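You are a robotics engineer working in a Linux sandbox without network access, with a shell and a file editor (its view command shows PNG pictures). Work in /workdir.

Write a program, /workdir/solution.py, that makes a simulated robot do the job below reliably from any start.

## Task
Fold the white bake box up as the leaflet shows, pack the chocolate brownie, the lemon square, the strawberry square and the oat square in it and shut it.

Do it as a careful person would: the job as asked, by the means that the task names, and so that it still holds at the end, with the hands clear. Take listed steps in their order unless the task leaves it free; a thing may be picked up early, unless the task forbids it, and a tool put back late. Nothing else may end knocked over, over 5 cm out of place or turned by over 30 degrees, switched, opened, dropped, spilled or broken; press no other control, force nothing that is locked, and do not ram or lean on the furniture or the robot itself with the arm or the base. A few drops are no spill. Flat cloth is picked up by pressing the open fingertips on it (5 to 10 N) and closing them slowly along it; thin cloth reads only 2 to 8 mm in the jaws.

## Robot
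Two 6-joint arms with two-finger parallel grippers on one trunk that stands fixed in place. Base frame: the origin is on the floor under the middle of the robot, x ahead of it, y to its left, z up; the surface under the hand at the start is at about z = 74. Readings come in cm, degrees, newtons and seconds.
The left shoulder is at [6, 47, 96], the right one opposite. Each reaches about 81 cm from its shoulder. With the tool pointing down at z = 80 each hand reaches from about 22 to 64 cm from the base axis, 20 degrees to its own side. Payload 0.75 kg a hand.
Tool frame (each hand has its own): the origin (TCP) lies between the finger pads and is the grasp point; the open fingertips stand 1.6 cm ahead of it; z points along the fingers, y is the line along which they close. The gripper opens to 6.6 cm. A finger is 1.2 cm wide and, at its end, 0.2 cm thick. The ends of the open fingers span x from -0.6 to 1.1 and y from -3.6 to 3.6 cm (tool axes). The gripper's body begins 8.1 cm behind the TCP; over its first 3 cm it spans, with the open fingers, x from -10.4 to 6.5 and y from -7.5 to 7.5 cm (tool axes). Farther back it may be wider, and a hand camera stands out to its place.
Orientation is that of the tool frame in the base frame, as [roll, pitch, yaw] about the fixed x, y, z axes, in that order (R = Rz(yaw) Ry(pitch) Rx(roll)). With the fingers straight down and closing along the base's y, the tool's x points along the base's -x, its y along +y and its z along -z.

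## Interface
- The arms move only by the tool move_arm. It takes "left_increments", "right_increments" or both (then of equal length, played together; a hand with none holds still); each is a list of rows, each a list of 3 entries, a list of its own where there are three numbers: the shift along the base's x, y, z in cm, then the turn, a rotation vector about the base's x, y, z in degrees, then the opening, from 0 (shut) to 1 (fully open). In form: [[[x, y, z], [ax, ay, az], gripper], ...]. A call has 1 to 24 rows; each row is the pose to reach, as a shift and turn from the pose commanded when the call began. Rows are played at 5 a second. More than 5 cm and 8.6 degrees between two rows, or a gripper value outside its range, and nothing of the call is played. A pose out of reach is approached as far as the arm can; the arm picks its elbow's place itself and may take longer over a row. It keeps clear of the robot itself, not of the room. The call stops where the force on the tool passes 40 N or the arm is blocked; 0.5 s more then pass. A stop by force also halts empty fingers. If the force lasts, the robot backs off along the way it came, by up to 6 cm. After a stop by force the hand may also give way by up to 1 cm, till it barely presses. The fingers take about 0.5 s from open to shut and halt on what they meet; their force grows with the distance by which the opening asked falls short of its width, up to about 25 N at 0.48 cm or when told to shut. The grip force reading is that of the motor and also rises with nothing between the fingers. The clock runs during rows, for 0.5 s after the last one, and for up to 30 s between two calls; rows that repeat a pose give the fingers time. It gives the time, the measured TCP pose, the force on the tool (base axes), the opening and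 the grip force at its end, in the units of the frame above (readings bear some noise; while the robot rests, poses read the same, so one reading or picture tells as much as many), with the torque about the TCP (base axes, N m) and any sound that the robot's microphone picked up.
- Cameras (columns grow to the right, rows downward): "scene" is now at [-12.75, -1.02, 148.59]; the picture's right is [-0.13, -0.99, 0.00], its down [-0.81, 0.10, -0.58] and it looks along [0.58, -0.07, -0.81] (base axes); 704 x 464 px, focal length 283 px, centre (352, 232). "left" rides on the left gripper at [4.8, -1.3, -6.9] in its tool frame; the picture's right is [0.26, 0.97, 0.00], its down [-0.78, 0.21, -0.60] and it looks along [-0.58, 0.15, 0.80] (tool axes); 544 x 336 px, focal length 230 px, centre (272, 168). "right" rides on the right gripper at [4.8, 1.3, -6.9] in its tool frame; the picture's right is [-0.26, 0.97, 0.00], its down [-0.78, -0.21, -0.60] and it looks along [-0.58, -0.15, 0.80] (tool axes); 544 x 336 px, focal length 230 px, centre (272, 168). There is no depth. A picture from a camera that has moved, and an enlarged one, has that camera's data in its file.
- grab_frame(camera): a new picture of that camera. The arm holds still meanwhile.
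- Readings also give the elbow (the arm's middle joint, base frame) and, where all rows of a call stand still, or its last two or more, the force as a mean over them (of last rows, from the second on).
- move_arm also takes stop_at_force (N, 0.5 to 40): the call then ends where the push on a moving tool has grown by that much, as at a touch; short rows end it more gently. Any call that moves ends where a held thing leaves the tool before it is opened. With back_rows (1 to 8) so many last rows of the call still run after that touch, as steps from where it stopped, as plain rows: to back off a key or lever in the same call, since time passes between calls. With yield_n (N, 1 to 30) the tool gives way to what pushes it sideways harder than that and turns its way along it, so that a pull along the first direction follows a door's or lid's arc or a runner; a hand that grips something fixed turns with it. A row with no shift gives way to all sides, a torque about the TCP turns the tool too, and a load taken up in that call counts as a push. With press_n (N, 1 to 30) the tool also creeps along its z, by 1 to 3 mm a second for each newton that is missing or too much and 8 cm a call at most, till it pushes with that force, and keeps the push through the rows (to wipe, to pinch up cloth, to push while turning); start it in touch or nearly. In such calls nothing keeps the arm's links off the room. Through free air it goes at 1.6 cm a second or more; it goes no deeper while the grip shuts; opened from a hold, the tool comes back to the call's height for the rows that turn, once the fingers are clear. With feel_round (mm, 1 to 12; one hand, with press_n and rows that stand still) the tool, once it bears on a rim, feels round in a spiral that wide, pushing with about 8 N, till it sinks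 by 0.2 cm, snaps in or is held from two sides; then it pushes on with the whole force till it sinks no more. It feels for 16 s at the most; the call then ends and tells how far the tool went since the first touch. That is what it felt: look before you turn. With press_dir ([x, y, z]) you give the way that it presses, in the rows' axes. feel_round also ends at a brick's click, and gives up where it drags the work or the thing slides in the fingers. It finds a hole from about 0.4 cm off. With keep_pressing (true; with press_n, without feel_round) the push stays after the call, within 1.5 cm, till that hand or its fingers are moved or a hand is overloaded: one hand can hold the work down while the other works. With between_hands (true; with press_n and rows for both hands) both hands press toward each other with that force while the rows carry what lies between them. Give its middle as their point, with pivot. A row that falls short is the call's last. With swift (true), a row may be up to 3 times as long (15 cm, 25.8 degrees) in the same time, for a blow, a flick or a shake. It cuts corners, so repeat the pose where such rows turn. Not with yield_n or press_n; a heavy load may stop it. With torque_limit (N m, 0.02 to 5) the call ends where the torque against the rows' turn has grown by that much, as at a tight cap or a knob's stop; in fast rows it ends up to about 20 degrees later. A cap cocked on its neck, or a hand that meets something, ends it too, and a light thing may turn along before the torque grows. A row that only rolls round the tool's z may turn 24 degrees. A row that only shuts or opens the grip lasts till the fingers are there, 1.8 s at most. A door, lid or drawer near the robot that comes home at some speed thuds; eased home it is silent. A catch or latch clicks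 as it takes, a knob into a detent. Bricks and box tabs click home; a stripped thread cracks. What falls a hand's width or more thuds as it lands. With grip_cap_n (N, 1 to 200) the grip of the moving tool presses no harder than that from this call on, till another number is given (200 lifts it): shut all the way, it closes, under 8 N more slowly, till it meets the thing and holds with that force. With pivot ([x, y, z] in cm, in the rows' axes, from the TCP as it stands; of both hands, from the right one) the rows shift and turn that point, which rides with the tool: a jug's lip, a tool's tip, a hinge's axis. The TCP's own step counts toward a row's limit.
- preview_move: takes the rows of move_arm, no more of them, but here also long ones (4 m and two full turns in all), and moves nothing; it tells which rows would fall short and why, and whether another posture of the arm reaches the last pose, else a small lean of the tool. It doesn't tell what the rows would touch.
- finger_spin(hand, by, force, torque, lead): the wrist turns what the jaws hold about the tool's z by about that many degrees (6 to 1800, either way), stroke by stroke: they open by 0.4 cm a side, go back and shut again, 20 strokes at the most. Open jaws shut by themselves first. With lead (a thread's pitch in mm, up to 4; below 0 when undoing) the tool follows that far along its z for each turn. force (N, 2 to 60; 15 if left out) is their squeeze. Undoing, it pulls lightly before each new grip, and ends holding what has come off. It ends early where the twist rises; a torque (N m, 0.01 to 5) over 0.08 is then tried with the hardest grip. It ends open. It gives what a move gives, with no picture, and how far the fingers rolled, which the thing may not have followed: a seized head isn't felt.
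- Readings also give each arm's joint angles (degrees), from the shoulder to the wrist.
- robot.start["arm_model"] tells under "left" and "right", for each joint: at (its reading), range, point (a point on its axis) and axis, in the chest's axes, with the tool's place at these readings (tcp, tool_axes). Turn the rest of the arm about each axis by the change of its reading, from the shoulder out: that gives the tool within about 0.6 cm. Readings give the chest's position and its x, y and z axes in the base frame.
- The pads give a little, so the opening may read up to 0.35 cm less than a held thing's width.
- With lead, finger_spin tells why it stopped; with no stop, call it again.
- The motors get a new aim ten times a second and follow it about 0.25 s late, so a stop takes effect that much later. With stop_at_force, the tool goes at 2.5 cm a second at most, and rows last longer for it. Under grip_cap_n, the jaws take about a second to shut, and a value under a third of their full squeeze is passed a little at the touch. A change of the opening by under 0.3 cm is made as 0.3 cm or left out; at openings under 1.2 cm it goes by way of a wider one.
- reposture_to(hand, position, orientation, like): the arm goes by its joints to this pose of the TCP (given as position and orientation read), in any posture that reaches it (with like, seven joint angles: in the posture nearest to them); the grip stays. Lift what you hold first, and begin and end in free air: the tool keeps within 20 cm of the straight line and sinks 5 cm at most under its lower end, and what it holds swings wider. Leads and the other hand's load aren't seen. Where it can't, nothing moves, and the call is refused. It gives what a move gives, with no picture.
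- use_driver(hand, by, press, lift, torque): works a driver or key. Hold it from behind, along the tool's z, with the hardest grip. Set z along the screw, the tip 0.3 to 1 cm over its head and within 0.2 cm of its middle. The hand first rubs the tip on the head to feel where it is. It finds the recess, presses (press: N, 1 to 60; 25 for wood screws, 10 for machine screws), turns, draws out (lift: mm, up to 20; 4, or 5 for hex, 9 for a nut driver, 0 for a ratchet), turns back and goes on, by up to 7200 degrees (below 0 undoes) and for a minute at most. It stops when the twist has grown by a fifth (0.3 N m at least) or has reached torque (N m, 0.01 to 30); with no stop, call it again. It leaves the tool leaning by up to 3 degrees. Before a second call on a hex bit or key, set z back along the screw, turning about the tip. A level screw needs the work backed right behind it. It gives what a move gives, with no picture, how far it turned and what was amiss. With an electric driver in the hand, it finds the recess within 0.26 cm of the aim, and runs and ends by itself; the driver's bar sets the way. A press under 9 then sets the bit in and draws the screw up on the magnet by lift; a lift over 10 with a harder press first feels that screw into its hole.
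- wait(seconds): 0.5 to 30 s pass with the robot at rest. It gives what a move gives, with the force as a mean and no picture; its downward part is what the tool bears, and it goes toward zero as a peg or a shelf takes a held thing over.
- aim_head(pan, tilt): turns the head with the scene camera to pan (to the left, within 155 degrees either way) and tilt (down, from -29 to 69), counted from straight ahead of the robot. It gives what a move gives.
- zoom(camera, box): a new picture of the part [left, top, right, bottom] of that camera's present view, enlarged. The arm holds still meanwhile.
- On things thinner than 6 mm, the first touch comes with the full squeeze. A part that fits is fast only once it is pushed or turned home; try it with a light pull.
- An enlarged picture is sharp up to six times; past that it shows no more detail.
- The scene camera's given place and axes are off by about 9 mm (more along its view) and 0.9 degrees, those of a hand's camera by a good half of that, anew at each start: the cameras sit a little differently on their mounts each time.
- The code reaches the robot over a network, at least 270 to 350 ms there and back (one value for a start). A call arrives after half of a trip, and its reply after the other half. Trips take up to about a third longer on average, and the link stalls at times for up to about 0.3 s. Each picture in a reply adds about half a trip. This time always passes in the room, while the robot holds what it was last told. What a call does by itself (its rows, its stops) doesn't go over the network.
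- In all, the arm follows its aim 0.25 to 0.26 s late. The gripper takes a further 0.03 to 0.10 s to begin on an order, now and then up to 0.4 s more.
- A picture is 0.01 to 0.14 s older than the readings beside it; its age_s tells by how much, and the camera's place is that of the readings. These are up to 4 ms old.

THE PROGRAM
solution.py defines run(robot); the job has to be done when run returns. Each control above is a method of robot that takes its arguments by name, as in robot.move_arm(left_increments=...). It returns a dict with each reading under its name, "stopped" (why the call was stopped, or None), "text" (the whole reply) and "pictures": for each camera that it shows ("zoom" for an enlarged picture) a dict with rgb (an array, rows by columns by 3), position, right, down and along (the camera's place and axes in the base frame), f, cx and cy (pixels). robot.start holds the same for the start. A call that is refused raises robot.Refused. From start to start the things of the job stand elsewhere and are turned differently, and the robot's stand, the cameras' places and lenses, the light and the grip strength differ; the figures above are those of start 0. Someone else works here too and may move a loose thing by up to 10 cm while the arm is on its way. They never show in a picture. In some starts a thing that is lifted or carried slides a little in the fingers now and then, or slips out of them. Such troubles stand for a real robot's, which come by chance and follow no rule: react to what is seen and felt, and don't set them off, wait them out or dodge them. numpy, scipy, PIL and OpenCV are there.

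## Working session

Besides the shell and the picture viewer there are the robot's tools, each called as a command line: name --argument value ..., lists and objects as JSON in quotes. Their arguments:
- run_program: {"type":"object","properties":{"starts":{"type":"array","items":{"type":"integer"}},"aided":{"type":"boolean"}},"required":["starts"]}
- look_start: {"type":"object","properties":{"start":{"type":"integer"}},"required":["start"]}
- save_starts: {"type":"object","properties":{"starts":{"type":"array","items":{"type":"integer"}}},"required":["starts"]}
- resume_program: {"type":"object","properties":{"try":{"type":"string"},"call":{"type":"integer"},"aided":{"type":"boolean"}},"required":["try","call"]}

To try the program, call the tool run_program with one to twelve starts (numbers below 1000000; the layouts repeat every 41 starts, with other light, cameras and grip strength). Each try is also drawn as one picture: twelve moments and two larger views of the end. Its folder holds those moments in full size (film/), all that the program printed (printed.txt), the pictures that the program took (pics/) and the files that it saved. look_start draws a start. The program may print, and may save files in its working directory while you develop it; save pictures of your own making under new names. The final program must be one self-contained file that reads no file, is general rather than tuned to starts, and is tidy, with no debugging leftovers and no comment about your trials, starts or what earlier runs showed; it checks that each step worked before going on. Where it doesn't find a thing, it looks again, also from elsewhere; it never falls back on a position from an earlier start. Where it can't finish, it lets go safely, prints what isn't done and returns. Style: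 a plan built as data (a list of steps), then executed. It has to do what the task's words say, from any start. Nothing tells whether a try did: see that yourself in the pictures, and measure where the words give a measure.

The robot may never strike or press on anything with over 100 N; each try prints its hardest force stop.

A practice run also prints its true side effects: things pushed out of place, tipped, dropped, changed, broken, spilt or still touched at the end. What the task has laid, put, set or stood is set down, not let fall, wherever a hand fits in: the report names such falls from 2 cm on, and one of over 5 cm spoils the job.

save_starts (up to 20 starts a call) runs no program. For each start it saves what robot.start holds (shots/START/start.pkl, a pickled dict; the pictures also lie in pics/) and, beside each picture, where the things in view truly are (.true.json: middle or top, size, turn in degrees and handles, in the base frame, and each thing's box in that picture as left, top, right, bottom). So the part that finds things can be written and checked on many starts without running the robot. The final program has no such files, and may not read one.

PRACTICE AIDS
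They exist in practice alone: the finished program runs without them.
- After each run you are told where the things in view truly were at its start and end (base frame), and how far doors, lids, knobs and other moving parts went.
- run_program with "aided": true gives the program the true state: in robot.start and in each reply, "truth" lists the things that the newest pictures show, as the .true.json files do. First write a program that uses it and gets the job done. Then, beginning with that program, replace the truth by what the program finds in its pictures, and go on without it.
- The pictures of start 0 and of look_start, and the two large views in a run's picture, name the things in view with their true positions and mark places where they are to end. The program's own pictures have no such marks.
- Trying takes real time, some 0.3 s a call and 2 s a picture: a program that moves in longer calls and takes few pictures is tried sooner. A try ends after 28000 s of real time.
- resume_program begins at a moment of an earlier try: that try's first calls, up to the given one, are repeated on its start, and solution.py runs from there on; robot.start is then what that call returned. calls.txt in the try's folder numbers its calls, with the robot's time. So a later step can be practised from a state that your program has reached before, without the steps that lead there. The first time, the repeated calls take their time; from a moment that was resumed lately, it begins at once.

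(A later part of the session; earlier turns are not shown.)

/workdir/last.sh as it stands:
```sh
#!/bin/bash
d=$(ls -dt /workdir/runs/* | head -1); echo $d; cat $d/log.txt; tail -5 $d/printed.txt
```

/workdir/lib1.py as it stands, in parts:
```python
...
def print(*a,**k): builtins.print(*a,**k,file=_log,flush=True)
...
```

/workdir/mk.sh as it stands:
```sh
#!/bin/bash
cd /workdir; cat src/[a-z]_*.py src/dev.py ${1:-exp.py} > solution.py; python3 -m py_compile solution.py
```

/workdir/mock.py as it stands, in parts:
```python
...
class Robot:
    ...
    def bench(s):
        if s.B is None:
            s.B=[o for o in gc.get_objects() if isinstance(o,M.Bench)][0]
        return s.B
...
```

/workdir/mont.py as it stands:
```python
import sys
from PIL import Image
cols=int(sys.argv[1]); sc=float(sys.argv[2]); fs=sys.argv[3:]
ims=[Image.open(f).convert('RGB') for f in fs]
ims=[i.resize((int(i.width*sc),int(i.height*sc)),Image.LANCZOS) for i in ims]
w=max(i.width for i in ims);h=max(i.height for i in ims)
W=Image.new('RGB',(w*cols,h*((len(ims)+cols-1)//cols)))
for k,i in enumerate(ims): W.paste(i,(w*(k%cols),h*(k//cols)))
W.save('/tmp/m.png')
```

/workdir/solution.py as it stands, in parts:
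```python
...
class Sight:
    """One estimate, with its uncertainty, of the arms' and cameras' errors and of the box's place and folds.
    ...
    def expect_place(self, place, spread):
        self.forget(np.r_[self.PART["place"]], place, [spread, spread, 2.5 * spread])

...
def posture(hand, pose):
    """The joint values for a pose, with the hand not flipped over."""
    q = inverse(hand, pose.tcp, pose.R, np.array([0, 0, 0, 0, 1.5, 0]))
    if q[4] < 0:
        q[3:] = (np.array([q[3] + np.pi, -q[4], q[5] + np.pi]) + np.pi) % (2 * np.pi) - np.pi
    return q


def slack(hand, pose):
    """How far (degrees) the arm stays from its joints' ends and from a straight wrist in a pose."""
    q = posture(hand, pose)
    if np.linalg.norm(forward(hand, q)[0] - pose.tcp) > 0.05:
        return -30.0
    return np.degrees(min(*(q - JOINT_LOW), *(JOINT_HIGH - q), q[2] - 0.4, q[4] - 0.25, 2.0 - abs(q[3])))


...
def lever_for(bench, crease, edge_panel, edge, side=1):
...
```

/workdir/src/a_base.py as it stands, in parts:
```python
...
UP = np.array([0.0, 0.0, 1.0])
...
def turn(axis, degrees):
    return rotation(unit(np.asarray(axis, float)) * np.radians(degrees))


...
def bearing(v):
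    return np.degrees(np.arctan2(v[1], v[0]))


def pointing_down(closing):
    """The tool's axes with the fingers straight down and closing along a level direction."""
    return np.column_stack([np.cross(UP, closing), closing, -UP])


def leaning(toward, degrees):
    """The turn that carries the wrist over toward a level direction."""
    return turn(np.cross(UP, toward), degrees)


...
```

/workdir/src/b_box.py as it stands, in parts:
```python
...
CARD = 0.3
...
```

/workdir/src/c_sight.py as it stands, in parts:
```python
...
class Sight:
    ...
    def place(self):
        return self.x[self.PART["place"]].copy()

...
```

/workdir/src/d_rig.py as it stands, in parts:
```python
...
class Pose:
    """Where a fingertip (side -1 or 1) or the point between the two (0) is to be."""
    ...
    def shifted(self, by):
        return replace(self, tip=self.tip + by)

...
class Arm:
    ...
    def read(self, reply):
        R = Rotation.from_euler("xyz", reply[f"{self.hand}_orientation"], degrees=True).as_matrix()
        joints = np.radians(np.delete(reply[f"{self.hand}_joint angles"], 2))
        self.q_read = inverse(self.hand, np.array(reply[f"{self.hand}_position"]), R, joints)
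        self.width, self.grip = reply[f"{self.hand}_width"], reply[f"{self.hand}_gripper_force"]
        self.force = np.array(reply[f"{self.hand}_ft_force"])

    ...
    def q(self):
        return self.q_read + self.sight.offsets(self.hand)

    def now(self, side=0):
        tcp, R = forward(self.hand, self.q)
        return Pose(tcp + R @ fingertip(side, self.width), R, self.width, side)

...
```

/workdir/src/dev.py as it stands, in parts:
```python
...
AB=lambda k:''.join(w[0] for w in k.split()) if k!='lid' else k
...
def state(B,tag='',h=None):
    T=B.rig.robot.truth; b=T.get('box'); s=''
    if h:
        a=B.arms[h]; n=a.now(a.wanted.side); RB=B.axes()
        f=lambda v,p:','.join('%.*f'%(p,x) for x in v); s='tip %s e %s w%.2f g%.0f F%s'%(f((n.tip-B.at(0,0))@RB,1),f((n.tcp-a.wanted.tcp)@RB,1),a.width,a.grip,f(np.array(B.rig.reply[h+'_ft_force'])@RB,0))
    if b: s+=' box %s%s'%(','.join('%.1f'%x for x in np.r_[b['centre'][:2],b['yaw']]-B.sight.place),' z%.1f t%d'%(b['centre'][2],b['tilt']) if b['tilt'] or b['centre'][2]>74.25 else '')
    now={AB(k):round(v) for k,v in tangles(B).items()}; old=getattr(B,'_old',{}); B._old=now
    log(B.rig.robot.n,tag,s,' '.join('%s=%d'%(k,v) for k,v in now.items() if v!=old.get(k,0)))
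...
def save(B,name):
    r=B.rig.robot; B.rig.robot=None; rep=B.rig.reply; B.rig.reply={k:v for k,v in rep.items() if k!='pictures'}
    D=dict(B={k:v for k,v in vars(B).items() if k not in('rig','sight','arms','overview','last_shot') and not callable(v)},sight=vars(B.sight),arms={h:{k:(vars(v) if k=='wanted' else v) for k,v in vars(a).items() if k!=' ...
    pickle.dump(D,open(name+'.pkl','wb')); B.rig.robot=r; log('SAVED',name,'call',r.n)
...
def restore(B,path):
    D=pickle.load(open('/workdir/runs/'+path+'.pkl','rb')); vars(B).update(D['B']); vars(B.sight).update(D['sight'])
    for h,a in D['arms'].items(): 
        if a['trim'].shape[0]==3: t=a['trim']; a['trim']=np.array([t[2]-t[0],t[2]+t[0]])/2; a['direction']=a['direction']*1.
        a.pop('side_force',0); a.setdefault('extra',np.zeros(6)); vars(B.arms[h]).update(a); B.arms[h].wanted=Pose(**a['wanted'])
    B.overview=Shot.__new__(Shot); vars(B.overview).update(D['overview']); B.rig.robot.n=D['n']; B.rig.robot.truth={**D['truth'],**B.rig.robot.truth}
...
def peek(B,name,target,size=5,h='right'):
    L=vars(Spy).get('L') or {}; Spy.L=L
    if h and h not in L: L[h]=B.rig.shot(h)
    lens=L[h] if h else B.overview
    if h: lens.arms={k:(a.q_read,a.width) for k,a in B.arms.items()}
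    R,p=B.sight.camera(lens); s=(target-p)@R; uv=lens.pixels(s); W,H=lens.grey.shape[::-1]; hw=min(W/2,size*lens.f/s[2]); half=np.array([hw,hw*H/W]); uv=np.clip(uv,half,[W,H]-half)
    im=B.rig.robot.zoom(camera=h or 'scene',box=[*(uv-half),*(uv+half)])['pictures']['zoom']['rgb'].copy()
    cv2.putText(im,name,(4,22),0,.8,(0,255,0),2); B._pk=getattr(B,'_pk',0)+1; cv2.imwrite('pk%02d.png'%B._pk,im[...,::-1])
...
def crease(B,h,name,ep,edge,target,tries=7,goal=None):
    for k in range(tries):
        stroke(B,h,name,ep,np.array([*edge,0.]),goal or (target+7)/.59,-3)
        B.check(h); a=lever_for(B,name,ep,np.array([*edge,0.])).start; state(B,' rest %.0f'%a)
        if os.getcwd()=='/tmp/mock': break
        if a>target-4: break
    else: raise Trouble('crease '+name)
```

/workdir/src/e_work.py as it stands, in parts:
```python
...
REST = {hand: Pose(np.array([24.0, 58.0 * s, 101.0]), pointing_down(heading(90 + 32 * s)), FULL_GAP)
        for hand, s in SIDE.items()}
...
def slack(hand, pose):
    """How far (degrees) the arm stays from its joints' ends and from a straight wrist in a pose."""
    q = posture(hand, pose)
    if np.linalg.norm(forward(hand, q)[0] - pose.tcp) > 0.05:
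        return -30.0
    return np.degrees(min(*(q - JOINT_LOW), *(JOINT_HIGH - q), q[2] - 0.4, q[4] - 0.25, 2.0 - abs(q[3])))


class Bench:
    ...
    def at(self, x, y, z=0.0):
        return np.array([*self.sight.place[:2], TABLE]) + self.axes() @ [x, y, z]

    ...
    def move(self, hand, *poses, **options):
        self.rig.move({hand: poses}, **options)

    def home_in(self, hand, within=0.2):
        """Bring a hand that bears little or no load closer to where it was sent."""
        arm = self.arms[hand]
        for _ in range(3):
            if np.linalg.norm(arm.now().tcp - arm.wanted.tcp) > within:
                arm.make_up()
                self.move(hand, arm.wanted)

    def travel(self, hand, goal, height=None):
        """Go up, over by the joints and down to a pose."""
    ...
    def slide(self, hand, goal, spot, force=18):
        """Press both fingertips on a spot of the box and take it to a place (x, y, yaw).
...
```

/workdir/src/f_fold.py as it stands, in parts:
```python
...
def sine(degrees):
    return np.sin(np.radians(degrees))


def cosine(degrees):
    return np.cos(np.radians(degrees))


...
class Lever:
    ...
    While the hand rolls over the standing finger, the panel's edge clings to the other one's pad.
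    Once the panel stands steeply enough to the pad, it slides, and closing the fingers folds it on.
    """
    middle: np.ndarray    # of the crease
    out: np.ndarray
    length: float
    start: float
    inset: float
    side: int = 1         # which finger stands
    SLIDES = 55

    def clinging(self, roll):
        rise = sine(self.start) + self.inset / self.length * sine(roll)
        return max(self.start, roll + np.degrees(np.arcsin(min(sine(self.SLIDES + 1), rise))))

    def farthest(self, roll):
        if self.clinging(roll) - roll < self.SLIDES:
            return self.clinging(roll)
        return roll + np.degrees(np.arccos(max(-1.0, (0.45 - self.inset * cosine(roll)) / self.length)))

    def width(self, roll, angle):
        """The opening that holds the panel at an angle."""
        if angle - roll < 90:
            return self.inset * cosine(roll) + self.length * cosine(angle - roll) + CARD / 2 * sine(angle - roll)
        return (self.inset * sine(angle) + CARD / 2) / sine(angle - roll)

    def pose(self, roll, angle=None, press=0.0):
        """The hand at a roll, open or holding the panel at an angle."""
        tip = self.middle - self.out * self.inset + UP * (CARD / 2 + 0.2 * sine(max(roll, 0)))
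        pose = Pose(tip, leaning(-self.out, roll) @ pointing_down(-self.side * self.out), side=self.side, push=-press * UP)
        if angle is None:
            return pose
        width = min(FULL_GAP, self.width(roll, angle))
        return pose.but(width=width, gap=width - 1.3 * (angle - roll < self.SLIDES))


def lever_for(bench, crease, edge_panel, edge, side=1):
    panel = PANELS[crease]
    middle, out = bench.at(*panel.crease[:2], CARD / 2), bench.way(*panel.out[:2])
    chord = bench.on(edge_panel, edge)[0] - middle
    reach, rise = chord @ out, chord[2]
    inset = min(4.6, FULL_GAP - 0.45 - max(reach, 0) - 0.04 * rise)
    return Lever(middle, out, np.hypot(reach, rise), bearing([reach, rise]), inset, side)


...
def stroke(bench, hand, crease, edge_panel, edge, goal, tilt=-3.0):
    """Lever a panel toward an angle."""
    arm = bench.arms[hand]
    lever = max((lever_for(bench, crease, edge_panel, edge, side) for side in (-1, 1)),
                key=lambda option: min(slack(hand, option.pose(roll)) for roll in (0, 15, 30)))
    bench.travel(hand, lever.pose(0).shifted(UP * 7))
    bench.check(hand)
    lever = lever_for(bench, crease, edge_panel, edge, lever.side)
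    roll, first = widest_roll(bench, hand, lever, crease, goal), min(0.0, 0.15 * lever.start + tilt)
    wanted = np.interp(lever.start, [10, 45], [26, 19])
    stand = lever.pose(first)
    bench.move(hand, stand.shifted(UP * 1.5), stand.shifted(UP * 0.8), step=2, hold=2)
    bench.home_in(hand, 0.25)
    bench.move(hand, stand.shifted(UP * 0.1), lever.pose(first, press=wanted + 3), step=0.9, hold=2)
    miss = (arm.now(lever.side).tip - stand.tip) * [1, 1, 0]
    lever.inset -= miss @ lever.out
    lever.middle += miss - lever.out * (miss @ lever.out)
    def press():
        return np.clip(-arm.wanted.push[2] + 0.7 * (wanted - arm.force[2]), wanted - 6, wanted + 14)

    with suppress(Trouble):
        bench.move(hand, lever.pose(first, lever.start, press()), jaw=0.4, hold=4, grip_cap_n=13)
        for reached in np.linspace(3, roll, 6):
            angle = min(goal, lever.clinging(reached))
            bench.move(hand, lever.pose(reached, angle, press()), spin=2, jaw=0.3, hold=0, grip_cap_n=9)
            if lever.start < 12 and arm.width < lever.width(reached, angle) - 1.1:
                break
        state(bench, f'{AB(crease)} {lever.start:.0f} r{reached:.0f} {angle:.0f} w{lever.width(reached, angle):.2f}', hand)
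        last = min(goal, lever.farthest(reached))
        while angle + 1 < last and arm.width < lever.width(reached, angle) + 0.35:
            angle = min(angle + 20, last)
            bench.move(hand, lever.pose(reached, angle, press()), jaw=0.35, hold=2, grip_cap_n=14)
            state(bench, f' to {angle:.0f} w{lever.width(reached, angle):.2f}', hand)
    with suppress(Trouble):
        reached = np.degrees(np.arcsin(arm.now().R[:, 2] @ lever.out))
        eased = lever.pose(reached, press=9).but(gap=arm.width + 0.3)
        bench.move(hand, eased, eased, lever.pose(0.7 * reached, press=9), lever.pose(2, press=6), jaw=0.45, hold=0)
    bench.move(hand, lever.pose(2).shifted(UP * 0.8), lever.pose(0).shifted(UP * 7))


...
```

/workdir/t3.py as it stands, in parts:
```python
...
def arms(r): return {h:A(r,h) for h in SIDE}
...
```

resume_program --try "065_start4" --call 396 --aided true

```text
start 4: the program ran to its end; ended at 931 s after 15 calls; force stops 0; side effects: none; picture: runs/066_start4/film.png
truly, at the start (base frame, cm): white bake box middle [34.0, 7.1, 74.1], turned -34.0 degrees; chocolate brownie middle [54.0, -15.1, 76.2], turned -172.0 degrees; white bake box inside top [34.1, 7.2, 74.3], turned -34.0 degrees; lemon square middle [55.6, -23.2, 76.2], turned -179.0 degrees; strawberry square middle [55.6, -31.4, 76.2], turned -173.0 degrees; oat square middle [57.1, -39.5, 76.2], turned -177.0 degrees; slate board middle [55.6, -27.3, 74.6], turned -175.0 degrees; white bake box front wall middle [27.7, -2.1, 74.1], turned to -0.0 degrees (shut 90.0, open 0.0); white bake box wall top middle [26.1, -4.4, 74.1], turned to -0.0 degrees (shut 90.0, open 0.0); white bake box left side middle [25.3, 13.1, 74.1], turned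 to 0.0 degrees (shut 90.0, open 0.0); white bake box right front ear middle [36.4, -8.2, 74.1], turned to -0.0 degrees (shut 90.0, open 0.0); white bake box inner wall middle [24.6, -6.7, 74.1], turned to 0.0 degrees (shut 90.0, open 0.0); white bake box right side middle [42.8, 1.1, 74.1], turned to 0.0 degrees (shut 90.0, open 0.0); white bake box back wall middle [40.3, 16.2, 74.1], turned to -0.0 degrees (shut 90.0, open 0.0); white bake box left back ear middle [31.6, 22.2, 74.1], turned to 0.0 degrees (shut 90.0, open 0.0); white bake box right back ear middle [49.0, 10.2, 74.1], turned to 0.0 degrees (shut 90.0, open 0.0)
truly, at the end (base frame, cm): white bake box middle [35.5, 14.8, 74.2], turned -1.0 degrees; chocolate brownie middle [54.0, -15.1, 76.2], turned -172.0 degrees; white bake box inside top [35.5, 14.9, 74.3], turned -1.0 degrees; lemon square middle [55.6, -23.2, 76.2], turned -179.0 degrees; strawberry square middle [55.6, -31.4, 76.2], turned -173.0 degrees; oat square middle [57.1, -39.5, 76.2], turned -177.0 degrees; white bake box inner wall middle [35.4, 6.8, 76.7], turned to 92.6 degrees (shut 90.0, open 0.0); white bake box front wall middle [35.4, 6.1, 76.6], turned to 89.4 degrees (shut 90.0, open 0.0); white bake box wall top middle [35.4, 6.4, 79.1], turned to 86.5 degrees (shut 90.0, open 0.0); white bake box left side middle [27.3, 14.9, 76.6], turned to 89.1 degrees (shut 90.0, open 0.0); white bake box right side middle [43.7, 14.7, 76.6], turned to 89.1 degrees (shut 90.0, open 0.0); white bake box right back ear middle [41.1, 23.0, 76.6], turned to 91.3 degrees (shut 90.0, open 0.0); white bake box left back ear middle [30.2, 23.0, 76.6], turned to 92.7 degrees (shut 90.0, open 0.0); white bake box back wall middle [35.7,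 25.9, 74.2], turned to -0.0 degrees (shut 90.0, open 0.0); white bake box right lid wing middle [45.4, 36.7, 74.2], turned to 0.3 degrees (shut 90.0, open 0.0); white bake box lid middle [35.8, 36.5, 74.1], turned to 0.0 degrees (shut 90.0, open 0.0)
truly, parts that move: white bake box front wall turns from 90 (shut) to 0 (open) degrees: -0 at the start, -0 to 90.6 on the way, 89.4 at the end; white bake box wall top turns from 90 (shut) to 0 (open) degrees: -0 at the start, -0 to 86.5 on the way, 86.5 at the end; white bake box left side turns from 90 (shut) to 0 (open) degrees: 0 at the start, 0 to 89.1 on the way, 89.1 at the end; white bake box right front ear turns from 90 (shut) to 0 (open) degrees: -0 at the start, -0 to -0 on the way, -0 at the end; white bake box inner wall turns from 90 (shut) to 0 (open) degrees: 0 at the start, 0 to 124.2 on the way, 92.6 at the end; white bake box right side turns from 90 (shut) to 0 (open) degrees: 0 at the start, 0 to 89.1 on the way, 89.1 at the end; white bake box back wall turns from 90 (shut) to 0 (open) degrees: -0 at the start, -1.2 to 1.4 on the way, -0 at the end; white bake box left back ear turns from 90 (shut) to 0 (open) degrees: 0 at the start, 0 to 92.7 on the way, 92.7 at the end
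```

```bash
cd /workdir && ./last.sh | cut -c1-170 | grep -v "look failed" | head -50
```

```text
/workdir/runs/066_start4
presser 1.3841505578005675 [-0.32 -0.56 -0.77] [ 0.1  -0.82  0.56]
398 press tip 6.1,-8.1,5.4 e 0.1,0.1,0.1 w0.00 g26 F-1,2,6 box 0.4,0.0,0.3 z74.3 t1 fw=90 wt=58
399 cap5 tip -1.2,-9.0,3.2 e 0.4,-0.0,0.7 w0.88 g7 F-2,-5,-4 box 0.3,-0.1,0.3 z74.6 t3 wt=59 iw=120 bw=0
400 press 12 w0.88 g6 tip 6.2,-8.2,5.5 e 0.2,0.0,0.3 w0.00 g26 F2,0,13 box 0.4,-0.1,-0.7 z74.7 t3 wt=60 bw=-1
401 press 17 w0.88 g6 tip 6.3,-8.2,5.5 e 0.3,-0.0,0.3 w0.00 g26 F2,1,16 box 0.4,0.0,-0.7 z74.8 t4 iw=119
402 press 22 w0.88 g6 tip 6.3,-8.2,5.5 e 0.3,0.0,0.3 w0.00 g26 F3,-1,20 box 0.4,0.0,-0.7 z74.8 t4 wt=61 bw=0
403 press 27 w0.88 g6 tip 6.3,-8.2,5.4 e 0.3,0.0,0.3 w0.00 g26 F-0,2,24 box 0.4,-0.1,-0.7 z74.8 t4 iw=118
404 press 31 w0.88 g7 tip 6.3,-8.1,5.4 e 0.3,0.1,0.2 w0.00 g26 F-2,2,25 box 0.4,-0.1,-0.7 z74.7 t4 wt=63 iw=117 bw=1
405 press 35 w0.88 g8 tip 6.4,-8.1,5.3 e 0.3,0.1,0.1 w0.00 g26 F1,-0,29 box 0.5,-0.1,-0.7 z74.7 t4 wt=74 iw=107
  !! 406 heard: click, click
406 press 38 w0.92 g6 tip 6.4,-8.1,5.2 e 0.4,0.1,0.0 w0.00 g26 F3,-1,33 box 0.5,-0.1,-0.7 z74.7 t4 wt=80 ls=89 iw=100 rs=89
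SAVED pressed call 407
408 eased tip -1.4,-9.5,1.8 e 0.2,-0.2,-0.2 w1.60 g0 F-2,-6,1 box 0.4,-0.1,-0.7 wt=86 iw=95 bw=0
409 off tip 8.6,-3.7,11.7 e 0.1,0.0,0.1 w0.00 g26 F0,0,-3 box 0.4,-0.1,-0.7 fw=89 iw=93
410 open tip -1.5,-11.0,2.0 e 0.1,0.0,0.0 w6.52 g0 F-4,-9,0 box 0.4,-0.1,-0.7 
SAVED rolled call 411
```

```bash
cd /workdir
cp exp.py old/exp_click.py; python3 - <<'E'
s=open('src/f_fold.py').read()
s=s.replace('''    def width(self, roll, angle):''','''    def flattening(self, angle):
        """The roll at which the free fingertip bears on a panel that is folded far over."""
        radius = self.length - 0.9
        return bearing([self.inset + radius * cosine(angle), radius * sine(angle)])

    def width(self, roll, angle):''')
s=s.replace('''            state(bench, f' to {angle:.0f} w{lever.width(reached, angle):.2f}', hand)
''','''            state(bench, f' to {angle:.0f} w{lever.width(reached, angle):.2f}', hand)
        if angle + 1 < goal and lever.inset > lever.length + 0.3:
            path = [lever.pose(min(reached, lever.flattening(a)), a, press()) for a in np.linspace(angle, goal, 6)]
            bench.move(hand, *path, spin=4, jaw=0.4, hold=2, grip_cap_n=14)
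            state(bench, ' flat', hand)
            bench.move(hand, *path[::-1], lever.pose(reached, 110, press()), spin=5, jaw=0.5, hold=0)
''')
s=s.replace('''        last = min(goal, lever.farthest(reached))
''','''        last = min(goal, lever.farthest(reached), reached + 108)
''')
open('src/f_fold.py','w').write(s)
E
cat > util.py <<'E'
def again(B,h,*p,**k):
    for i in range(3):
        try: return B.move(h,*p,**k)
        except Trouble as e:
            if 'held thing' not in str(e): raise
def bring(B,goal):
    for k in range(3):
        B.slide('left',np.array(goal,float),(0,11.4),24); B.check(None); state(B,'place %s'%B.sight.place)
        if abs(B.sight.place[2]-goal[2])<4 and np.linalg.norm(B.sight.place[:2]-goal[:2])<1.5: break
E
cat > main.py <<'E'
def main(B):
    restore(B,'066_start4/rolled'); h='left'
    B.move('right',B.arms['right'].wanted.shifted(UP*9)); B.travel('right',REST['right'])
    B.check(None); bring(B,(38.5,15,0))
    for s,n in ((-1,'left'),(1,'right')):
        crease(B,h,n+' lid wing',n+' lid wing',(11.8*s,23.2),97,6,179)
    crease(B,h,'lid flap','lid flap',(0,34.05),58,4)
    save(B,'wings')
E
cat util.py main.py > exp.py; ./mk.sh; python3 mock.py 4 2>&1 | tail -1; cut -c1-120 /tmp/mock/log.txt | tail
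```

```text
mock ok; limit rows 0 [] []
417 slid tip 3.3,11.5,0.3 e 0.0,-0.0,0.0 w6.60 g0 F0,0,0 box -1.1,-7.8,-33.7 fw=0 wt=0 ls=0 rfe=0 iw=0 rs=0 lbe=0 rbe=0
418 place [38.5 15.   0. ]  box -4.5,-7.9,-34.0 
429 llw -2 r42 60 w5.46 tip -5.6,23.2,0.4 e -0.0,0.0,0.0 w5.46 g0 F0,0,0 box -4.5,-7.9,-34.0 
431  rest -2  box -4.5,-7.9,-34.0 
441 rlw -2 r22 32 w5.97 tip 5.6,23.2,0.4 e -0.0,0.0,0.0 w5.97 g0 F0,0,0 box -4.5,-7.9,-34.0 
443  rest -2  box -4.5,-7.9,-34.0 
453 lf -3 r42 58 w5.52 tip 0.0,27.9,0.4 e 0.0,-0.0,0.0 w5.52 g0 F0,0,0 box -4.5,-7.9,-34.0 
455  rest -3  box -4.5,-7.9,-34.0 
SAVED wings call 455
```

```bash
cd /workdir && cat > /tmp/q.py <<'E'
import sys; sys.path.insert(0,'/workdir'); import os; os.chdir('/tmp/mock')
from solution import *
class Bn(Bench):
    def __init__(s): s.sight=Sight()
B=Bn()
for place in ((38.5,15,0),(35.5,15,-9),(38.5,25,0),(42,25,0),(42,15,0),(38.5,15,-9)):
  B.sight.expect_place(place,1); out=[]
  for n,e in (('left lid wing',(-11.8,23.2)),('right lid wing',(11.8,23.2)),('lid flap',(0,34.05))):
    for side in (-1,1):
        L=lever_for(B,n,n,np.array([*e,0.]),side)
        out.append('%s%+d:'%(n[0]+n[4],side)+','.join('%d'%slack('left',L.pose(r)) for r in (0,22,32,42)))
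  print(place,' '.join(out))
L=lever_for(B,'right lid wing','right lid wing',np.array([11.8,23.2,0.]),1); print(np.degrees(posture('left',L.pose(32))))
E
python3 /tmp/q.py
```

```text
(38.5, 15, 0) l -1:8,38,40,34 l +1:8,38,40,34 rt-1:29,-1,-4,-33 rt+1:29,-1,-4,-35 lf-1:17,29,37,38 lf+1:-3,28,37,38
(35.5, 15, -9) l -1:9,39,40,33 l +1:9,39,40,33 rt-1:30,-2,-22,-50 rt+1:30,-2,-27,-52 lf-1:19,27,34,38 lf+1:2,26,34,38
(38.5, 25, 0) l -1:6,37,42,35 l +1:6,37,42,35 rt-1:28,-4,-57,-62 rt+1:28,-4,-52,-60 lf-1:18,22,29,38 lf+1:10,22,29,38
(42, 25, 0) l -1:10,42,38,31 l +1:10,42,38,31 rt-1:32,0,-45,-61 rt+1:32,0,-36,-59 lf-1:22,26,32,37 lf+1:9,22,32,38
(42, 15, 0) l -1:12,42,37,30 l +1:12,42,37,30 rt-1:31,2,-6,-30 rt+1:31,2,-6,-32 lf-1:21,32,38,34 lf+1:-3,31,39,35
(38.5, 15, -9) l -1:12,42,36,30 l +1:12,42,36,30 rt-1:30,1,-11,-51 rt+1:30,1,-11,-53 lf-1:23,29,36,35 lf+1:2,26,36,36
[  14.14   26.65  122.28 -106.79    2.84 -158.83]
```

```bash
cd /workdir && python3 - <<'E'
s=open('src/f_fold.py').read()
s=s.replace('''    side: int = 1         # which finger stands
''','''    side: int = 1         # which finger stands
    skew: float = 0.0     # how far the hand leans along the crease, to keep its wrist bent
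''')
s=s.replace('''        tip = self.middle - self.out * self.inset + UP * (CARD / 2 + 0.2 * sine(max(roll, 0)))
        pose = Pose(tip, leaning(-self.out, roll) @ pointing_down(-self.side * self.out), side=self.side, push=-press * UP)
''','''        raised = CARD / 2 + 0.2 * sine(max(roll, 0)) + 0.6 * sine(abs(self.skew)) * cosine(roll)
        R = leaning(-self.out, roll) @ turn(self.out, self.skew) @ pointing_down(-self.side * self.out)
        pose = Pose(self.middle - self.out * self.inset + UP * raised, R, side=self.side, push=-press * UP)
''')
s=s.replace('''def lever_for(bench, crease, edge_panel, edge, side=1):''','''def lever_for(bench, crease, edge_panel, edge, side=1, skew=0.0):''')
s=s.replace('''bearing([reach, rise]), inset, side)''','''bearing([reach, rise]), inset, side, skew)''')
s=s.replace('''    lever = max((lever_for(bench, crease, edge_panel, edge, side) for side in (-1, 1)),
                key=lambda option: min(slack(hand, option.pose(roll)) for roll in (0, 15, 30)))
''','''    options = [lever_for(bench, crease, edge_panel, edge, side, skew) for skew in (0, -5, 5, -10, 10, -14, 14)
               for side in (-1, 1)]
    lever = max(options, key=lambda option: min(6, *(slack(hand, option.pose(roll)) for roll in range(0, 41, 8))))
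''')
s=s.replace('''    lever = lever_for(bench, crease, edge_panel, edge, lever.side)
''','''    lever = lever_for(bench, crease, edge_panel, edge, lever.side, lever.skew)
''')
s=s.replace("f'{AB(crease)} {lever.start:.0f} r","f'{AB(crease)} k{lever.skew} {lever.start:.0f} r")
open('src/f_fold.py','w').write(s)
s=open('src/e_work.py').read()
s=s.replace("2.0 - abs(q[3])","2.5 - abs(q[3])")
open('src/e_work.py','w').write(s)
E
./mk.sh; python3 mock.py 4 2>&1 | tail -1; cut -c1-120 /tmp/mock/log.txt | tail -7; cat mock.py | head -60
```

```text
mock ok; limit rows 0 [] []
428 llw k0 -2 r42 60 w5.46 tip -5.6,23.2,0.4 e 0.0,0.0,0.0 w5.46 g0 F0,0,0 box -4.5,-7.9,-34.0 
430  rest -2  box -4.5,-7.9,-34.0 
441 rlw k10 -2 r42 61 w5.45 tip 5.6,23.2,0.5 e 0.0,-0.0,0.0 w5.45 g0 F0,0,0 box -4.5,-7.9,-34.0 
443  rest -2  box -4.5,-7.9,-34.0 
453 lf k0 -3 r42 58 w5.52 tip 0.0,27.9,0.4 e 0.0,-0.0,0.0 w5.52 g0 F0,0,0 box -4.5,-7.9,-34.0 
455  rest -3  box -4.5,-7.9,-34.0 
SAVED wings call 455
"""kinematic stand-in for dry runs: python3 mock.py [start] [ckpt]"""
import sys,os,json,pickle,numpy as np,cv2,gc
n=sys.argv[1] if len(sys.argv)>1 else '8'
os.makedirs('/tmp/mock',exist_ok=True); src=open('/workdir/solution.py').read(); os.chdir('/tmp/mock')
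import types; M=types.ModuleType('sol'); sys.modules['sol']=M; exec(compile(src,'/workdir/solution.py','exec'),M.__dict__)
LIM=[]
class Robot:
    class Refused(Exception): pass
    def __init__(s):
        s.start=pickle.load(open(f'/workdir/shots/{n}/start.pkl','rb')); T=json.load(open(f'/workdir/shots/{n}/pics/000_scene.true.json'))['things']
        s.start['truth']=T; b=T[0]; s.place=[*b['centre'][:2],b['yaw']]; S=M.Sight(); s.arms={h:M.Arm(h,S,s.start) for h in M.SIDE}
        s.lens={h:M.Shot(s.start['pictures'][h],h,s.arms) for h in M.SIDE}; s.pose={h:M.forward(h,a.q_read) for h,a in s.arms.items()}; s.q={h:a.q_read for h,a in s.arms.items()}; s.g={h:1 for h in M.SIDE}; s.first=True; s.B=None
    def bench(s):
        if s.B is None:
            s.B=[o for o in gc.get_objects() if isinstance(o,M.Bench)][0]
        return s.B
    def reply(s):
        r=dict(stopped=None,text='time')
        for h,(p,R) in s.pose.items():
            q=s.q[h]=M.inverse(h,p,R,s.q[h])
            if (q<M.JOINT_LOW).any() or (q>M.JOINT_HIGH).any(): LIM.append((s.B.rig.robot.n,h,np.degrees(q).round()))
            r.update({h+'_position':list(p),h+'_orientation':list(M.Rotation.from_matrix(R).as_euler('xyz',degrees=True)),h+'_joint angles':list(np.degrees(np.insert(q,2,0))),h+'_width':s.g[h]*6.6,h+'_gripper_force':0,h+'_ft_force':[0,0,0],h+'_torque':[0,0,0]})
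        return r
    def move_arm(s,**k):
        s.bench()
        for h in M.SIDE:
            rows=k.get(h+'_increments')
            if rows:
                assert len(rows)<=24; p,R=s.pose[h]
                for d,a,g in rows: s.pose[h]=(p+d,M.rotation(np.radians(a))@R); s.g[h]=g; r=s.reply()
        for h,a in s.B.arms.items():
            if h+'_increments' in k:
                q=a.q_wanted-s.B.sight.offsets(h); p,R=M.forward(h,q)
                r.update({h+'_position':list(p),h+'_orientation':list(M.Rotation.from_matrix(R).as_euler('xyz',degrees=True)),h+'_width':a.wanted.opening})
        return r
    def reposture_to(s,hand,position,orientation,like=None): s.pose[hand]=(np.array(position),M.Rotation.from_euler('xyz',orientation,degrees=True).as_matrix()); return s.reply()
    def aim_head(s,**k): s.bench(); return s.reply()
    def wait(s,**k): return s.reply()
    def render(s,pic,W,H,R,p):
        B=s.bench(); known=B.sight.place.any(); place=B.sight.place if known else s.place; im=np.full((H,W,3),60,np.uint8); RB=M.about_z(np.radians(place[2]))
        R0,p0=R,p; hand=pic.get('hand'); R,p=B.sight.camera(M.Shot(dict(pic,rgb=im,position=p,right=R[:,0],down=R[:,1],along=R[:,2]),hand,B.arms))
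        for pan,Rp,t in zip(M.PANELS.values(),*M.panel_frames(B.sight.folds)):
            X=(np.c_[pan.outline,np.full(len(pan.outline),.15)]@Rp.T+t)@RB.T+[*place[:2],74]; d=(X-p)@R
            if d[:,2].min()>.5: cv2.fillPoly(im,[np.int32((d[:,:2]/d[:,2:]*pic['f']+[pic['cx']-.5,pic['cy']-.5])*16)],(220,220,220),cv2.LINE_AA,4)
        return dict(pic,rgb=im,position=p0,right=R0[:,0],down=R0[:,1],along=R0[:,2])
    def grab_frame(s,camera):
        pic=s.start['pictures'][camera]
        if camera=='scene': return dict(text='',pictures={camera:s.render(pic,704,464,np.array([pic['right'],pic['down'],pic['along']]).T,np.array(pic['position']))})
        p,R=s.pose[camera]; L=s.lens[camera]; return dict(text='',pictures={camera:s.render(dict(pic,hand=camera),544,336,R@L.R,p+R@L.p)})
    def zoom(s,camera,box):
        pic=s.start['pictures']['scene']; k=704/(box[2]-box[0]); z=dict(pic,f=pic['f']*k,cx=(pic['cx']-box[0])*k,cy=(pic['cy']-box[1])*k)
        return dict(text='',pictures={'zoom':s.render(z,704,464,np.array([pic['right'],pic['down'],pic['along']]).T,np.array(pic['position']))})
M.Sight.see=(lambda f:lambda S,sh:(setattr(sh,'found',(0,0)),True)[1] if len(sys.argv)<3 else f(S,sh))(M.Sight.see)
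R=Robot()
def rs(B,p,f=M.restore):
    f(B,p)
    for h,a in B.arms.items(): R.pose[h]=a.command; R.q[h]=a.q_read
M.restore=rs
M.run(R); print('mock ok; limit rows',len(LIM),LIM[:1],sorted({l[0] for l in LIM})[:12])
```

resume_program --try "066_start4" --call 411 --aided true

```text
start 4: the program ran to its end; ended at 1070 s after 69 calls; force stops 0; side effects: none; picture: runs/067_start4/film.png
truly, at the start (base frame, cm): white bake box middle [34.0, 7.1, 74.1], turned -34.0 degrees; chocolate brownie middle [54.0, -15.1, 76.2], turned -172.0 degrees; white bake box inside top [34.1, 7.2, 74.3], turned -34.0 degrees; lemon square middle [55.6, -23.2, 76.2], turned -179.0 degrees; strawberry square middle [55.6, -31.4, 76.2], turned -173.0 degrees; oat square middle [57.1, -39.5, 76.2], turned -177.0 degrees; slate board middle [55.6, -27.3, 74.6], turned -175.0 degrees; white bake box front wall middle [27.7, -2.1, 74.1], turned to -0.0 degrees (shut 90.0, open 0.0); white bake box wall top middle [26.1, -4.4, 74.1], turned to -0.0 degrees (shut 90.0, open 0.0); white bake box left side middle [25.3, 13.1, 74.1], turned to 0.0 degrees (shut 90.0, open 0.0); white bake box right front ear middle [36.4, -8.2, 74.1], turned to -0.0 degrees (shut 90.0, open 0.0); white bake box inner wall middle [24.6, -6.7, 74.1], turned to 0.0 degrees (shut 90.0, open 0.0); white bake box right side middle [42.8, 1.1, 74.1], turned to 0.0 degrees (shut 90.0, open 0.0); white bake box back wall middle [40.3, 16.2, 74.1], turned to -0.0 degrees (shut 90.0, open 0.0); white bake box left back ear middle [31.6, 22.2, 74.1], turned to 0.0 degrees (shut 90.0, open 0.0); white bake box right back ear middle [49.0, 10.2, 74.1], turned to 0.0 degrees (shut 90.0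, open 0.0)
truly, at the end (base frame, cm): white bake box middle [36.5, 16.1, 74.2], turned 0.0 degrees; chocolate brownie middle [54.0, -15.1, 76.2], turned -172.0 degrees; white bake box inside top [36.5, 16.2, 74.3], turned 0.0 degrees; lemon square middle [55.6, -23.2, 76.2], turned -179.0 degrees; strawberry square middle [55.6, -31.4, 76.2], turned -173.0 degrees; oat square middle [57.1, -39.5, 76.2], turned -177.0 degrees; white bake box left lid wing middle [26.9, 38.1, 74.2], turned to 0.1 degrees (shut 90.0, open 0.0); white bake box lid middle [36.5, 37.8, 74.1], turned to 0.0 degrees (shut 90.0, open 0.0); white bake box lid flap middle [36.5, 47.9, 74.2], turned to 0.1 degrees (shut 90.0, open 0.0); white bake box left back ear middle [31.1, 24.2, 76.6], turned to 92.6 degrees (shut 90.0, open 0.0); white bake box back wall middle [36.5, 27.2, 74.2], turned to -0.0 degrees (shut 90.0, open 0.0); white bake box right lid wing middle [46.1, 38.1, 74.2], turned to 0.3 degrees (shut 90.0, open 0.0); white bake box right back ear middle [41.9, 24.3, 76.6], turned to 91.2 degrees (shut 90.0, open 0.0); white bake box left side middle [28.3, 16.0, 76.6], turned to 89.1 degrees (shut 90.0, open 0.0); white bake box right side middle [44.7, 16.1, 76.6], turned to 89.1 degrees (shut 90.0, open 0.0); white bake box wall top middle [36.5, 7.7, 79.1], turned to 86.4 degrees (shut 90.0, open 0.0)
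truly, parts that move: white bake box front wall turns from 90 (shut) to 0 (open) degrees: -0 at the start, -0 to 90.6 on the way, 89.4 at the end; white bake box wall top turns from 90 (shut) to 0 (open) degrees: -0 at the start, -0 to 86.5 on the way, 86.4 at the end; white bake box left side turns from 90 (shut) to 0 (open) degrees: 0 at the start, 0 to 89.1 on the way, 89.1 at the end; white bake box right front ear turns from 90 (shut) to 0 (open) degrees: -0 at the start, -0 to 90 on the way, 89.6 at the end; white bake box inner wall turns from 90 (shut) to 0 (open) degrees: 0 at the start, 0 to 121 on the way, 92.7 at the end; white bake box right side turns from 90 (shut) to 0 (open) degrees: 0 at the start, 0 to 89.1 on the way, 89.1 at the end; white bake box back wall turns from 90 (shut) to 0 (open) degrees: -0 at the start, -1.2 to 1.4 on the way, -0 at the end; white bake box left back ear turns from 90 (shut) to 0 (open) degrees: 0 at the start, 0 to 92.7 on the way, 92.6 at the end
```

```bash
cd /workdir && ./last.sh | cut -c1-150 | grep -v "look failed" | head -60
```

```text
/workdir/runs/067_start4
418 slid tip 3.2,12.1,0.3 e -0.1,0.3,-0.0 w6.52 g0 F0,1,12 box 3.3,0.5,-0.4 rfe=90
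420 place [37.98 15.08 -1.15]  box 0.4,0.1,0.1 
427 llw k0 -0 r11 15 w5.74 tip -6.8,23.5,0.3 e -0.2,0.1,-0.2 w4.56 g0 F2,-0,14 box 0.0,0.2,0.4 
430  rest 0  box 0.5,0.1,-0.3 
437 llw k0 -0 r11 15 w5.72 tip -6.9,23.4,0.3 e -0.2,0.1,-0.2 w4.48 g0 F1,-2,15 box 0.1,0.3,0.7 
440  rest 0  box 0.4,0.1,0.4 
446 llw k0 0 r3 5 w5.78 tip -7.0,23.6,0.3 e -0.4,0.2,-0.1 w4.64 g2 F4,-1,13 box 0.0,0.3,0.4 llw=1
449  rest 0  box 0.5,0.2,-0.2 
456 llw k0 0 r11 16 w5.73 tip -6.9,23.5,0.3 e -0.3,0.1,-0.1 w4.56 g1 F2,1,15 box 0.1,0.3,0.8 llw=0
459  rest -0  box 0.4,0.1,0.4 
466 llw k0 -0 r11 15 w5.63 tip -7.0,23.5,0.3 e -0.3,0.1,-0.2 w4.44 g0 F1,-0,14 box -0.0,0.2,0.4 
469  rest -0  box 0.5,0.1,0.1 
477 llw k0 -0 r19 26 w5.58 tip -7.1,23.6,0.3 e -0.3,0.2,-0.3 w4.24 g0 F-1,1,15 box -0.1,0.3,0.1 
480  rest -0  box 0.5,0.2,-0.0 
Traceback (most recent call last): | File "solution.py", line 1196, in run | File "solution.py", line 1246, in main | File "solution.py", line 1231, i
480 crash  box 0.5,0.2,-0.0 
```

```bash
cd /workdir && cat > main.py <<'E'
def main(B):
    restore(B,'066_start4/rolled'); h='left'; arm=B.arms[h]
    B.move('right',B.arms['right'].wanted.shifted(UP*9)); B.travel('right',REST['right'])
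    B.check(None); bring(B,(39.5,15,0)); save(B,'brought')
    n='left lid wing'; edge=np.array([-11.8,23.2,0])
    for tilt,f in ((-3,29),(-4.5,29),(-1.5,29),(-3,45)):
        L=lever_for(B,n,n,edge,-1); B.travel(h,L.pose(0).shifted(UP*7)); B.check(h); L=lever_for(B,n,n,edge,-1)
        if L.start>5: break
        stand=L.pose(tilt)
        B.move(h,stand.shifted(UP*1.5),stand.shifted(UP*.8),step=2,hold=2); B.home_in(h,.25)
        def st(t):
            p=arm.now(-1); o=arm.now(1); state(B,'%s lean %.1f zo %.2f zi %.2f'%(t,np.degrees(np.arcsin(p.R[:,2]@L.out)),o.tip[2]-74,p.tip[2]-74),h)
        st('over %s %s'%(tilt,f))
        B.move(h,stand.shifted(UP*.1),L.pose(tilt,press=f),step=.9,hold=2); st('stand')
        B.move(h,L.pose(tilt,L.start,f),jaw=.4,hold=4,grip_cap_n=13); st('closed'); peek(B,'c%s'%tilt,B.at(-11.8,23.2),2.5,h)
        for r in (0,3,6,11):
            B.move(h,L.pose(r,L.clinging(r),f),spin=2,jaw=.3,hold=0,grip_cap_n=9); st('r%d'%r)
        B.move(h,L.pose(2,press=6),L.pose(2).shifted(UP*.8),L.pose(0).shifted(UP*7),jaw=.6)
E
cat util.py main.py > exp.py; ./mk.sh; python3 mock.py 4 2>&1 | tail -1
```

```text
mock ok; limit rows 0 [] []
```

resume_program --try "066_start4" --call 411 --aided true

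```text
start 4: the program ran to its end; ended at 1032 s after 54 calls; force stops 0; side effects: none; picture: runs/068_start4/film.png
truly, at the start (base frame, cm): white bake box middle [34.0, 7.1, 74.1], turned -34.0 degrees; chocolate brownie middle [54.0, -15.1, 76.2], turned -172.0 degrees; white bake box inside top [34.1, 7.2, 74.3], turned -34.0 degrees; lemon square middle [55.6, -23.2, 76.2], turned -179.0 degrees; strawberry square middle [55.6, -31.4, 76.2], turned -173.0 degrees; oat square middle [57.1, -39.5, 76.2], turned -177.0 degrees; slate board middle [55.6, -27.3, 74.6], turned -175.0 degrees; white bake box front wall middle [27.7, -2.1, 74.1], turned to -0.0 degrees (shut 90.0, open 0.0); white bake box wall top middle [26.1, -4.4, 74.1], turned to -0.0 degrees (shut 90.0, open 0.0); white bake box left side middle [25.3, 13.1, 74.1], turned to 0.0 degrees (shut 90.0, open 0.0); white bake box right front ear middle [36.4, -8.2, 74.1], turned to -0.0 degrees (shut 90.0, open 0.0); white bake box inner wall middle [24.6, -6.7, 74.1], turned to 0.0 degrees (shut 90.0, open 0.0); white bake box right side middle [42.8, 1.1, 74.1], turned to 0.0 degrees (shut 90.0, open 0.0); white bake box back wall middle [40.3, 16.2, 74.1], turned to -0.0 degrees (shut 90.0, open 0.0); white bake box left back ear middle [31.6, 22.2, 74.1], turned to 0.0 degrees (shut 90.0, open 0.0); white bake box right back ear middle [49.0, 10.2, 74.1], turned to 0.0 degrees (shut 90.0, open 0.0)
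truly, at the end (base frame, cm): white bake box middle [40.4, 14.9, 74.2], turned -3.0 degrees; chocolate brownie middle [54.0, -15.1, 76.2], turned -172.0 degrees; white bake box inside top [40.4, 15.0, 74.3], turned -3.0 degrees; lemon square middle [55.6, -23.2, 76.2], turned -179.0 degrees; strawberry square middle [55.6, -31.4, 76.2], turned -173.0 degrees; oat square middle [57.1, -39.5, 76.2], turned -177.0 degrees; white bake box left lid wing middle [31.9, 37.4, 74.2], turned to 0.1 degrees (shut 90.0, open 0.0); white bake box lid middle [41.5, 36.6, 74.1], turned to 0.0 degrees (shut 90.0, open 0.0); white bake box lid flap middle [42.0, 46.7, 74.2], turned to 0.1 degrees (shut 90.0, open 0.0); white bake box left back ear middle [35.4, 23.3, 76.6], turned to 92.6 degrees (shut 90.0, open 0.0); white bake box back wall middle [40.9, 26.0, 74.2], turned to -0.0 degrees (shut 90.0, open 0.0); white bake box right lid wing middle [51.1, 36.4, 74.2], turned to 0.3 degrees (shut 90.0, open 0.0); white bake box right back ear middle [46.2, 22.8, 76.6], turned to 91.2 degrees (shut 90.0, open 0.0); white bake box left side middle [32.2, 15.3, 76.6], turned to 89.1 degrees (shut 90.0, open 0.0); white bake box right side middle [48.6, 14.5, 76.6], turned to 89.1 degrees (shut 90.0, open 0.0); white bake box wall top middle [40.0, 6.5, 79.1], turned to 86.5 degrees (shut 90.0, open 0.0)
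truly, parts that move: white bake box front wall turns from 90 (shut) to 0 (open) degrees: -0 at the start, -0 to 89.4 on the way, 89.4 at the end; white bake box wall top turns from 90 (shut) to 0 (open) degrees: -0 at the start, -0 to 86.5 on the way, 86.5 at the end; white bake box left side turns from 90 (shut) to 0 (open) degrees: 0 at the start, 0 to 89.1 on the way, 89.1 at the end; white bake box right front ear turns from 90 (shut) to 0 (open) degrees: -0 at the start, -0 to -0 on the way, -0 at the end; white bake box inner wall turns from 90 (shut) to 0 (open) degrees: 0 at the start, 0 to 92.7 on the way, 92.7 at the end; white bake box right side turns from 90 (shut) to 0 (open) degrees: 0 at the start, 0 to 89.1 on the way, 89.1 at the end; white bake box back wall turns from 90 (shut) to 0 (open) degrees: -0 at the start, -0.1 to -0 on the way, -0 at the end; white bake box left back ear turns from 90 (shut) to 0 (open) degrees: 0 at the start, 0 to 92.7 on the way, 92.6 at the end
```

```bash
cd /workdir && ./last.sh | cut -c1-150 | grep -v "look failed" | head -60; d=$(ls -dt runs/* | head -1); python3 mont.py 2 0.8 $d/pk*.png
```

```text
/workdir/runs/068_start4
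418 slid tip 4.2,12.1,0.3 e -0.1,0.3,-0.0 w6.56 g0 F-3,1,13 box 4.0,0.4,-1.4 
420 place [38.65 14.98 -1.73]  box 0.4,0.1,-0.3 
SAVED brought call 420
423 over -3 29 lean -3.1 zo 0.86 zi 1.22 tip -5.6,23.2,1.2 e 0.0,0.0,0.1 w6.56 g0 F1,-0,2 box 0.5,0.1,0.0 
424 stand lean -2.4 zo -0.03 zi 0.25 tip -6.0,23.3,0.2 e -0.3,0.1,-0.0 w6.60 g1 F6,-2,12 box 0.4,0.1,0.0 
425 closed lean -2.0 zo 0.05 zi 0.24 tip -6.6,23.3,0.2 e -0.6,0.1,0.0 w5.52 g12 F-4,-3,15 box 0.3,0.2,0.0 llw=1
428 r0 lean 1.0 zo 0.34 zi 0.24 tip -6.6,23.3,0.2 e -0.6,0.1,-0.0 w5.52 g10 F-2,0,13 box 0.3,0.2,0.0 llw=5
429 r3 lean 3.9 zo 0.64 zi 0.26 tip -6.6,23.3,0.3 e -0.6,0.1,-0.0 w5.52 g9 F-3,-2,13 box 0.3,0.2,0.0 llw=9
430 r6 lean 6.9 zo 0.91 zi 0.26 tip -6.6,23.3,0.3 e -0.6,0.1,-0.1 w5.48 g9 F-5,0,14 box 0.3,0.2,0.0 llw=13
431 r11 lean 11.7 zo 1.25 zi 0.29 tip -6.7,23.3,0.3 e -0.4,0.1,-0.2 w4.76 g0 F-2,-1,10 box 0.2,0.2,0.0 llw=0
435 over -4.5 29 lean -4.6 zo 0.70 zi 1.23 tip -5.6,23.3,1.2 e 0.0,0.1,0.1 w6.60 g0 F1,-0,2 box 0.4,0.1,0.1 
436 stand lean -4.3 zo -0.03 zi 0.45 tip -5.8,23.3,0.5 e -0.1,0.1,0.2 w6.44 g0 F5,-1,14 box 0.4,0.1,0.1 
437 closed lean -3.1 zo -0.01 zi 0.25 tip -7.1,23.3,0.2 e -0.8,0.1,0.1 w4.88 g0 F-4,-1,19 box 0.3,0.1,0.1 
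439 r0 lean 0.8 zo 0.33 zi 0.26 tip -7.1,23.3,0.3 e -0.8,0.1,-0.0 w4.88 g0 F-5,-1,17 box 0.3,0.1,0.1 
440 r3 lean 4.1 zo 0.60 zi 0.26 tip -7.1,23.3,0.3 e -0.8,0.1,-0.0 w4.84 g0 F-4,1,17 box 0.3,0.1,0.1 
441 r6 lean 6.9 zo 0.85 zi 0.28 tip -7.1,23.3,0.3 e -0.7,0.1,-0.1 w4.84 g0 F-5,1,16 box 0.3,0.1,0.1 
442 r11 lean 12.2 zo 1.29 zi 0.28 tip -7.1,23.3,0.3 e -0.8,0.1,-0.1 w4.80 g0 F-5,1,14 box 0.3,0.1,0.1 
446 over -1.5 29 lean -1.5 zo 1.06 zi 1.23 tip -5.7,23.2,1.2 e -0.0,-0.0,0.1 w6.60 g0 F0,0,4 box 0.5,0.1,-0.3 
447 stand lean -0.9 zo 0.14 zi 0.24 tip -6.0,23.3,0.2 e -0.3,0.1,-0.0 w6.60 g0 F5,-1,14 box 0.5,0.1,-0.3 
448 closed lean -0.5 zo 0.20 zi 0.25 tip -6.6,23.4,0.2 e -0.6,0.2,0.0 w5.48 g11 F-1,-1,14 box 0.3,0.1,0.7 llw=1
450 r0 lean 0.8 zo 0.34 zi 0.26 tip -6.6,23.4,0.3 e -0.6,0.2,0.0 w5.44 g10 F-2,0,13 box 0.3,0.1,0.7 llw=3
451 r3 lean 3.7 zo 0.55 zi 0.24 tip -6.8,23.4,0.2 e -0.5,0.2,-0.1 w4.88 g1 F-0,2,12 box 0.3,0.1,0.7 llw=1
452 r6 lean 6.6 zo 0.84 zi 0.28 tip -6.8,23.4,0.3 e -0.5,0.2,-0.1 w4.88 g1 F-0,0,11 box 0.3,0.1,0.7 
453 r11 lean 11.4 zo 1.23 zi 0.28 tip -6.7,23.4,0.3 e -0.5,0.2,-0.2 w4.84 g0 F-2,2,13 box 0.3,0.1,0.7 
457 over -3 45 lean -3.0 zo 0.87 zi 1.21 tip -5.7,23.3,1.2 e 0.0,0.1,0.1 w6.56 g0 F2,-0,3 box 0.5,0.1,-0.2 
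458 stand lean -2.3 zo -0.04 zi 0.22 tip -6.0,23.4,0.2 e -0.3,0.2,-0.0 w6.60 g2 F6,-0,22 box 0.5,0.1,-0.2 
459 closed lean -2.3 zo -0.03 zi 0.20 tip -6.3,23.4,0.2 e -0.4,0.2,-0.0 w5.76 g12 F3,-1,22 box 0.3,0.2,-0.2 
461 r0 lean 0.5 zo 0.28 zi 0.22 tip -6.3,23.4,0.2 e -0.5,0.2,-0.0 w5.76 g10 F3,1,19 box 0.3,0.2,-0.2 llw=5
462 r3 lean 3.5 zo 0.59 zi 0.24 tip -6.3,23.4,0.2 e -0.4,0.2,-0.1 w5.72 g9 F-0,1,22 box 0.3,0.2,-0.2 llw=9
463 r6 lean 6.3 zo 0.86 zi 0.24 tip -6.3,23.4,0.2 e -0.4,0.2,-0.1 w5.68 g8 F1,-0,21 box 0.3,0.2,-0.2 llw=13
464 r11 lean 11.2 zo 1.20 zi 0.25 tip -6.5,23.4,0.2 e -0.2,0.2,-0.2 w4.92 g1 F1,0,20 box 0.2,0.2,0.8 llw=0
```

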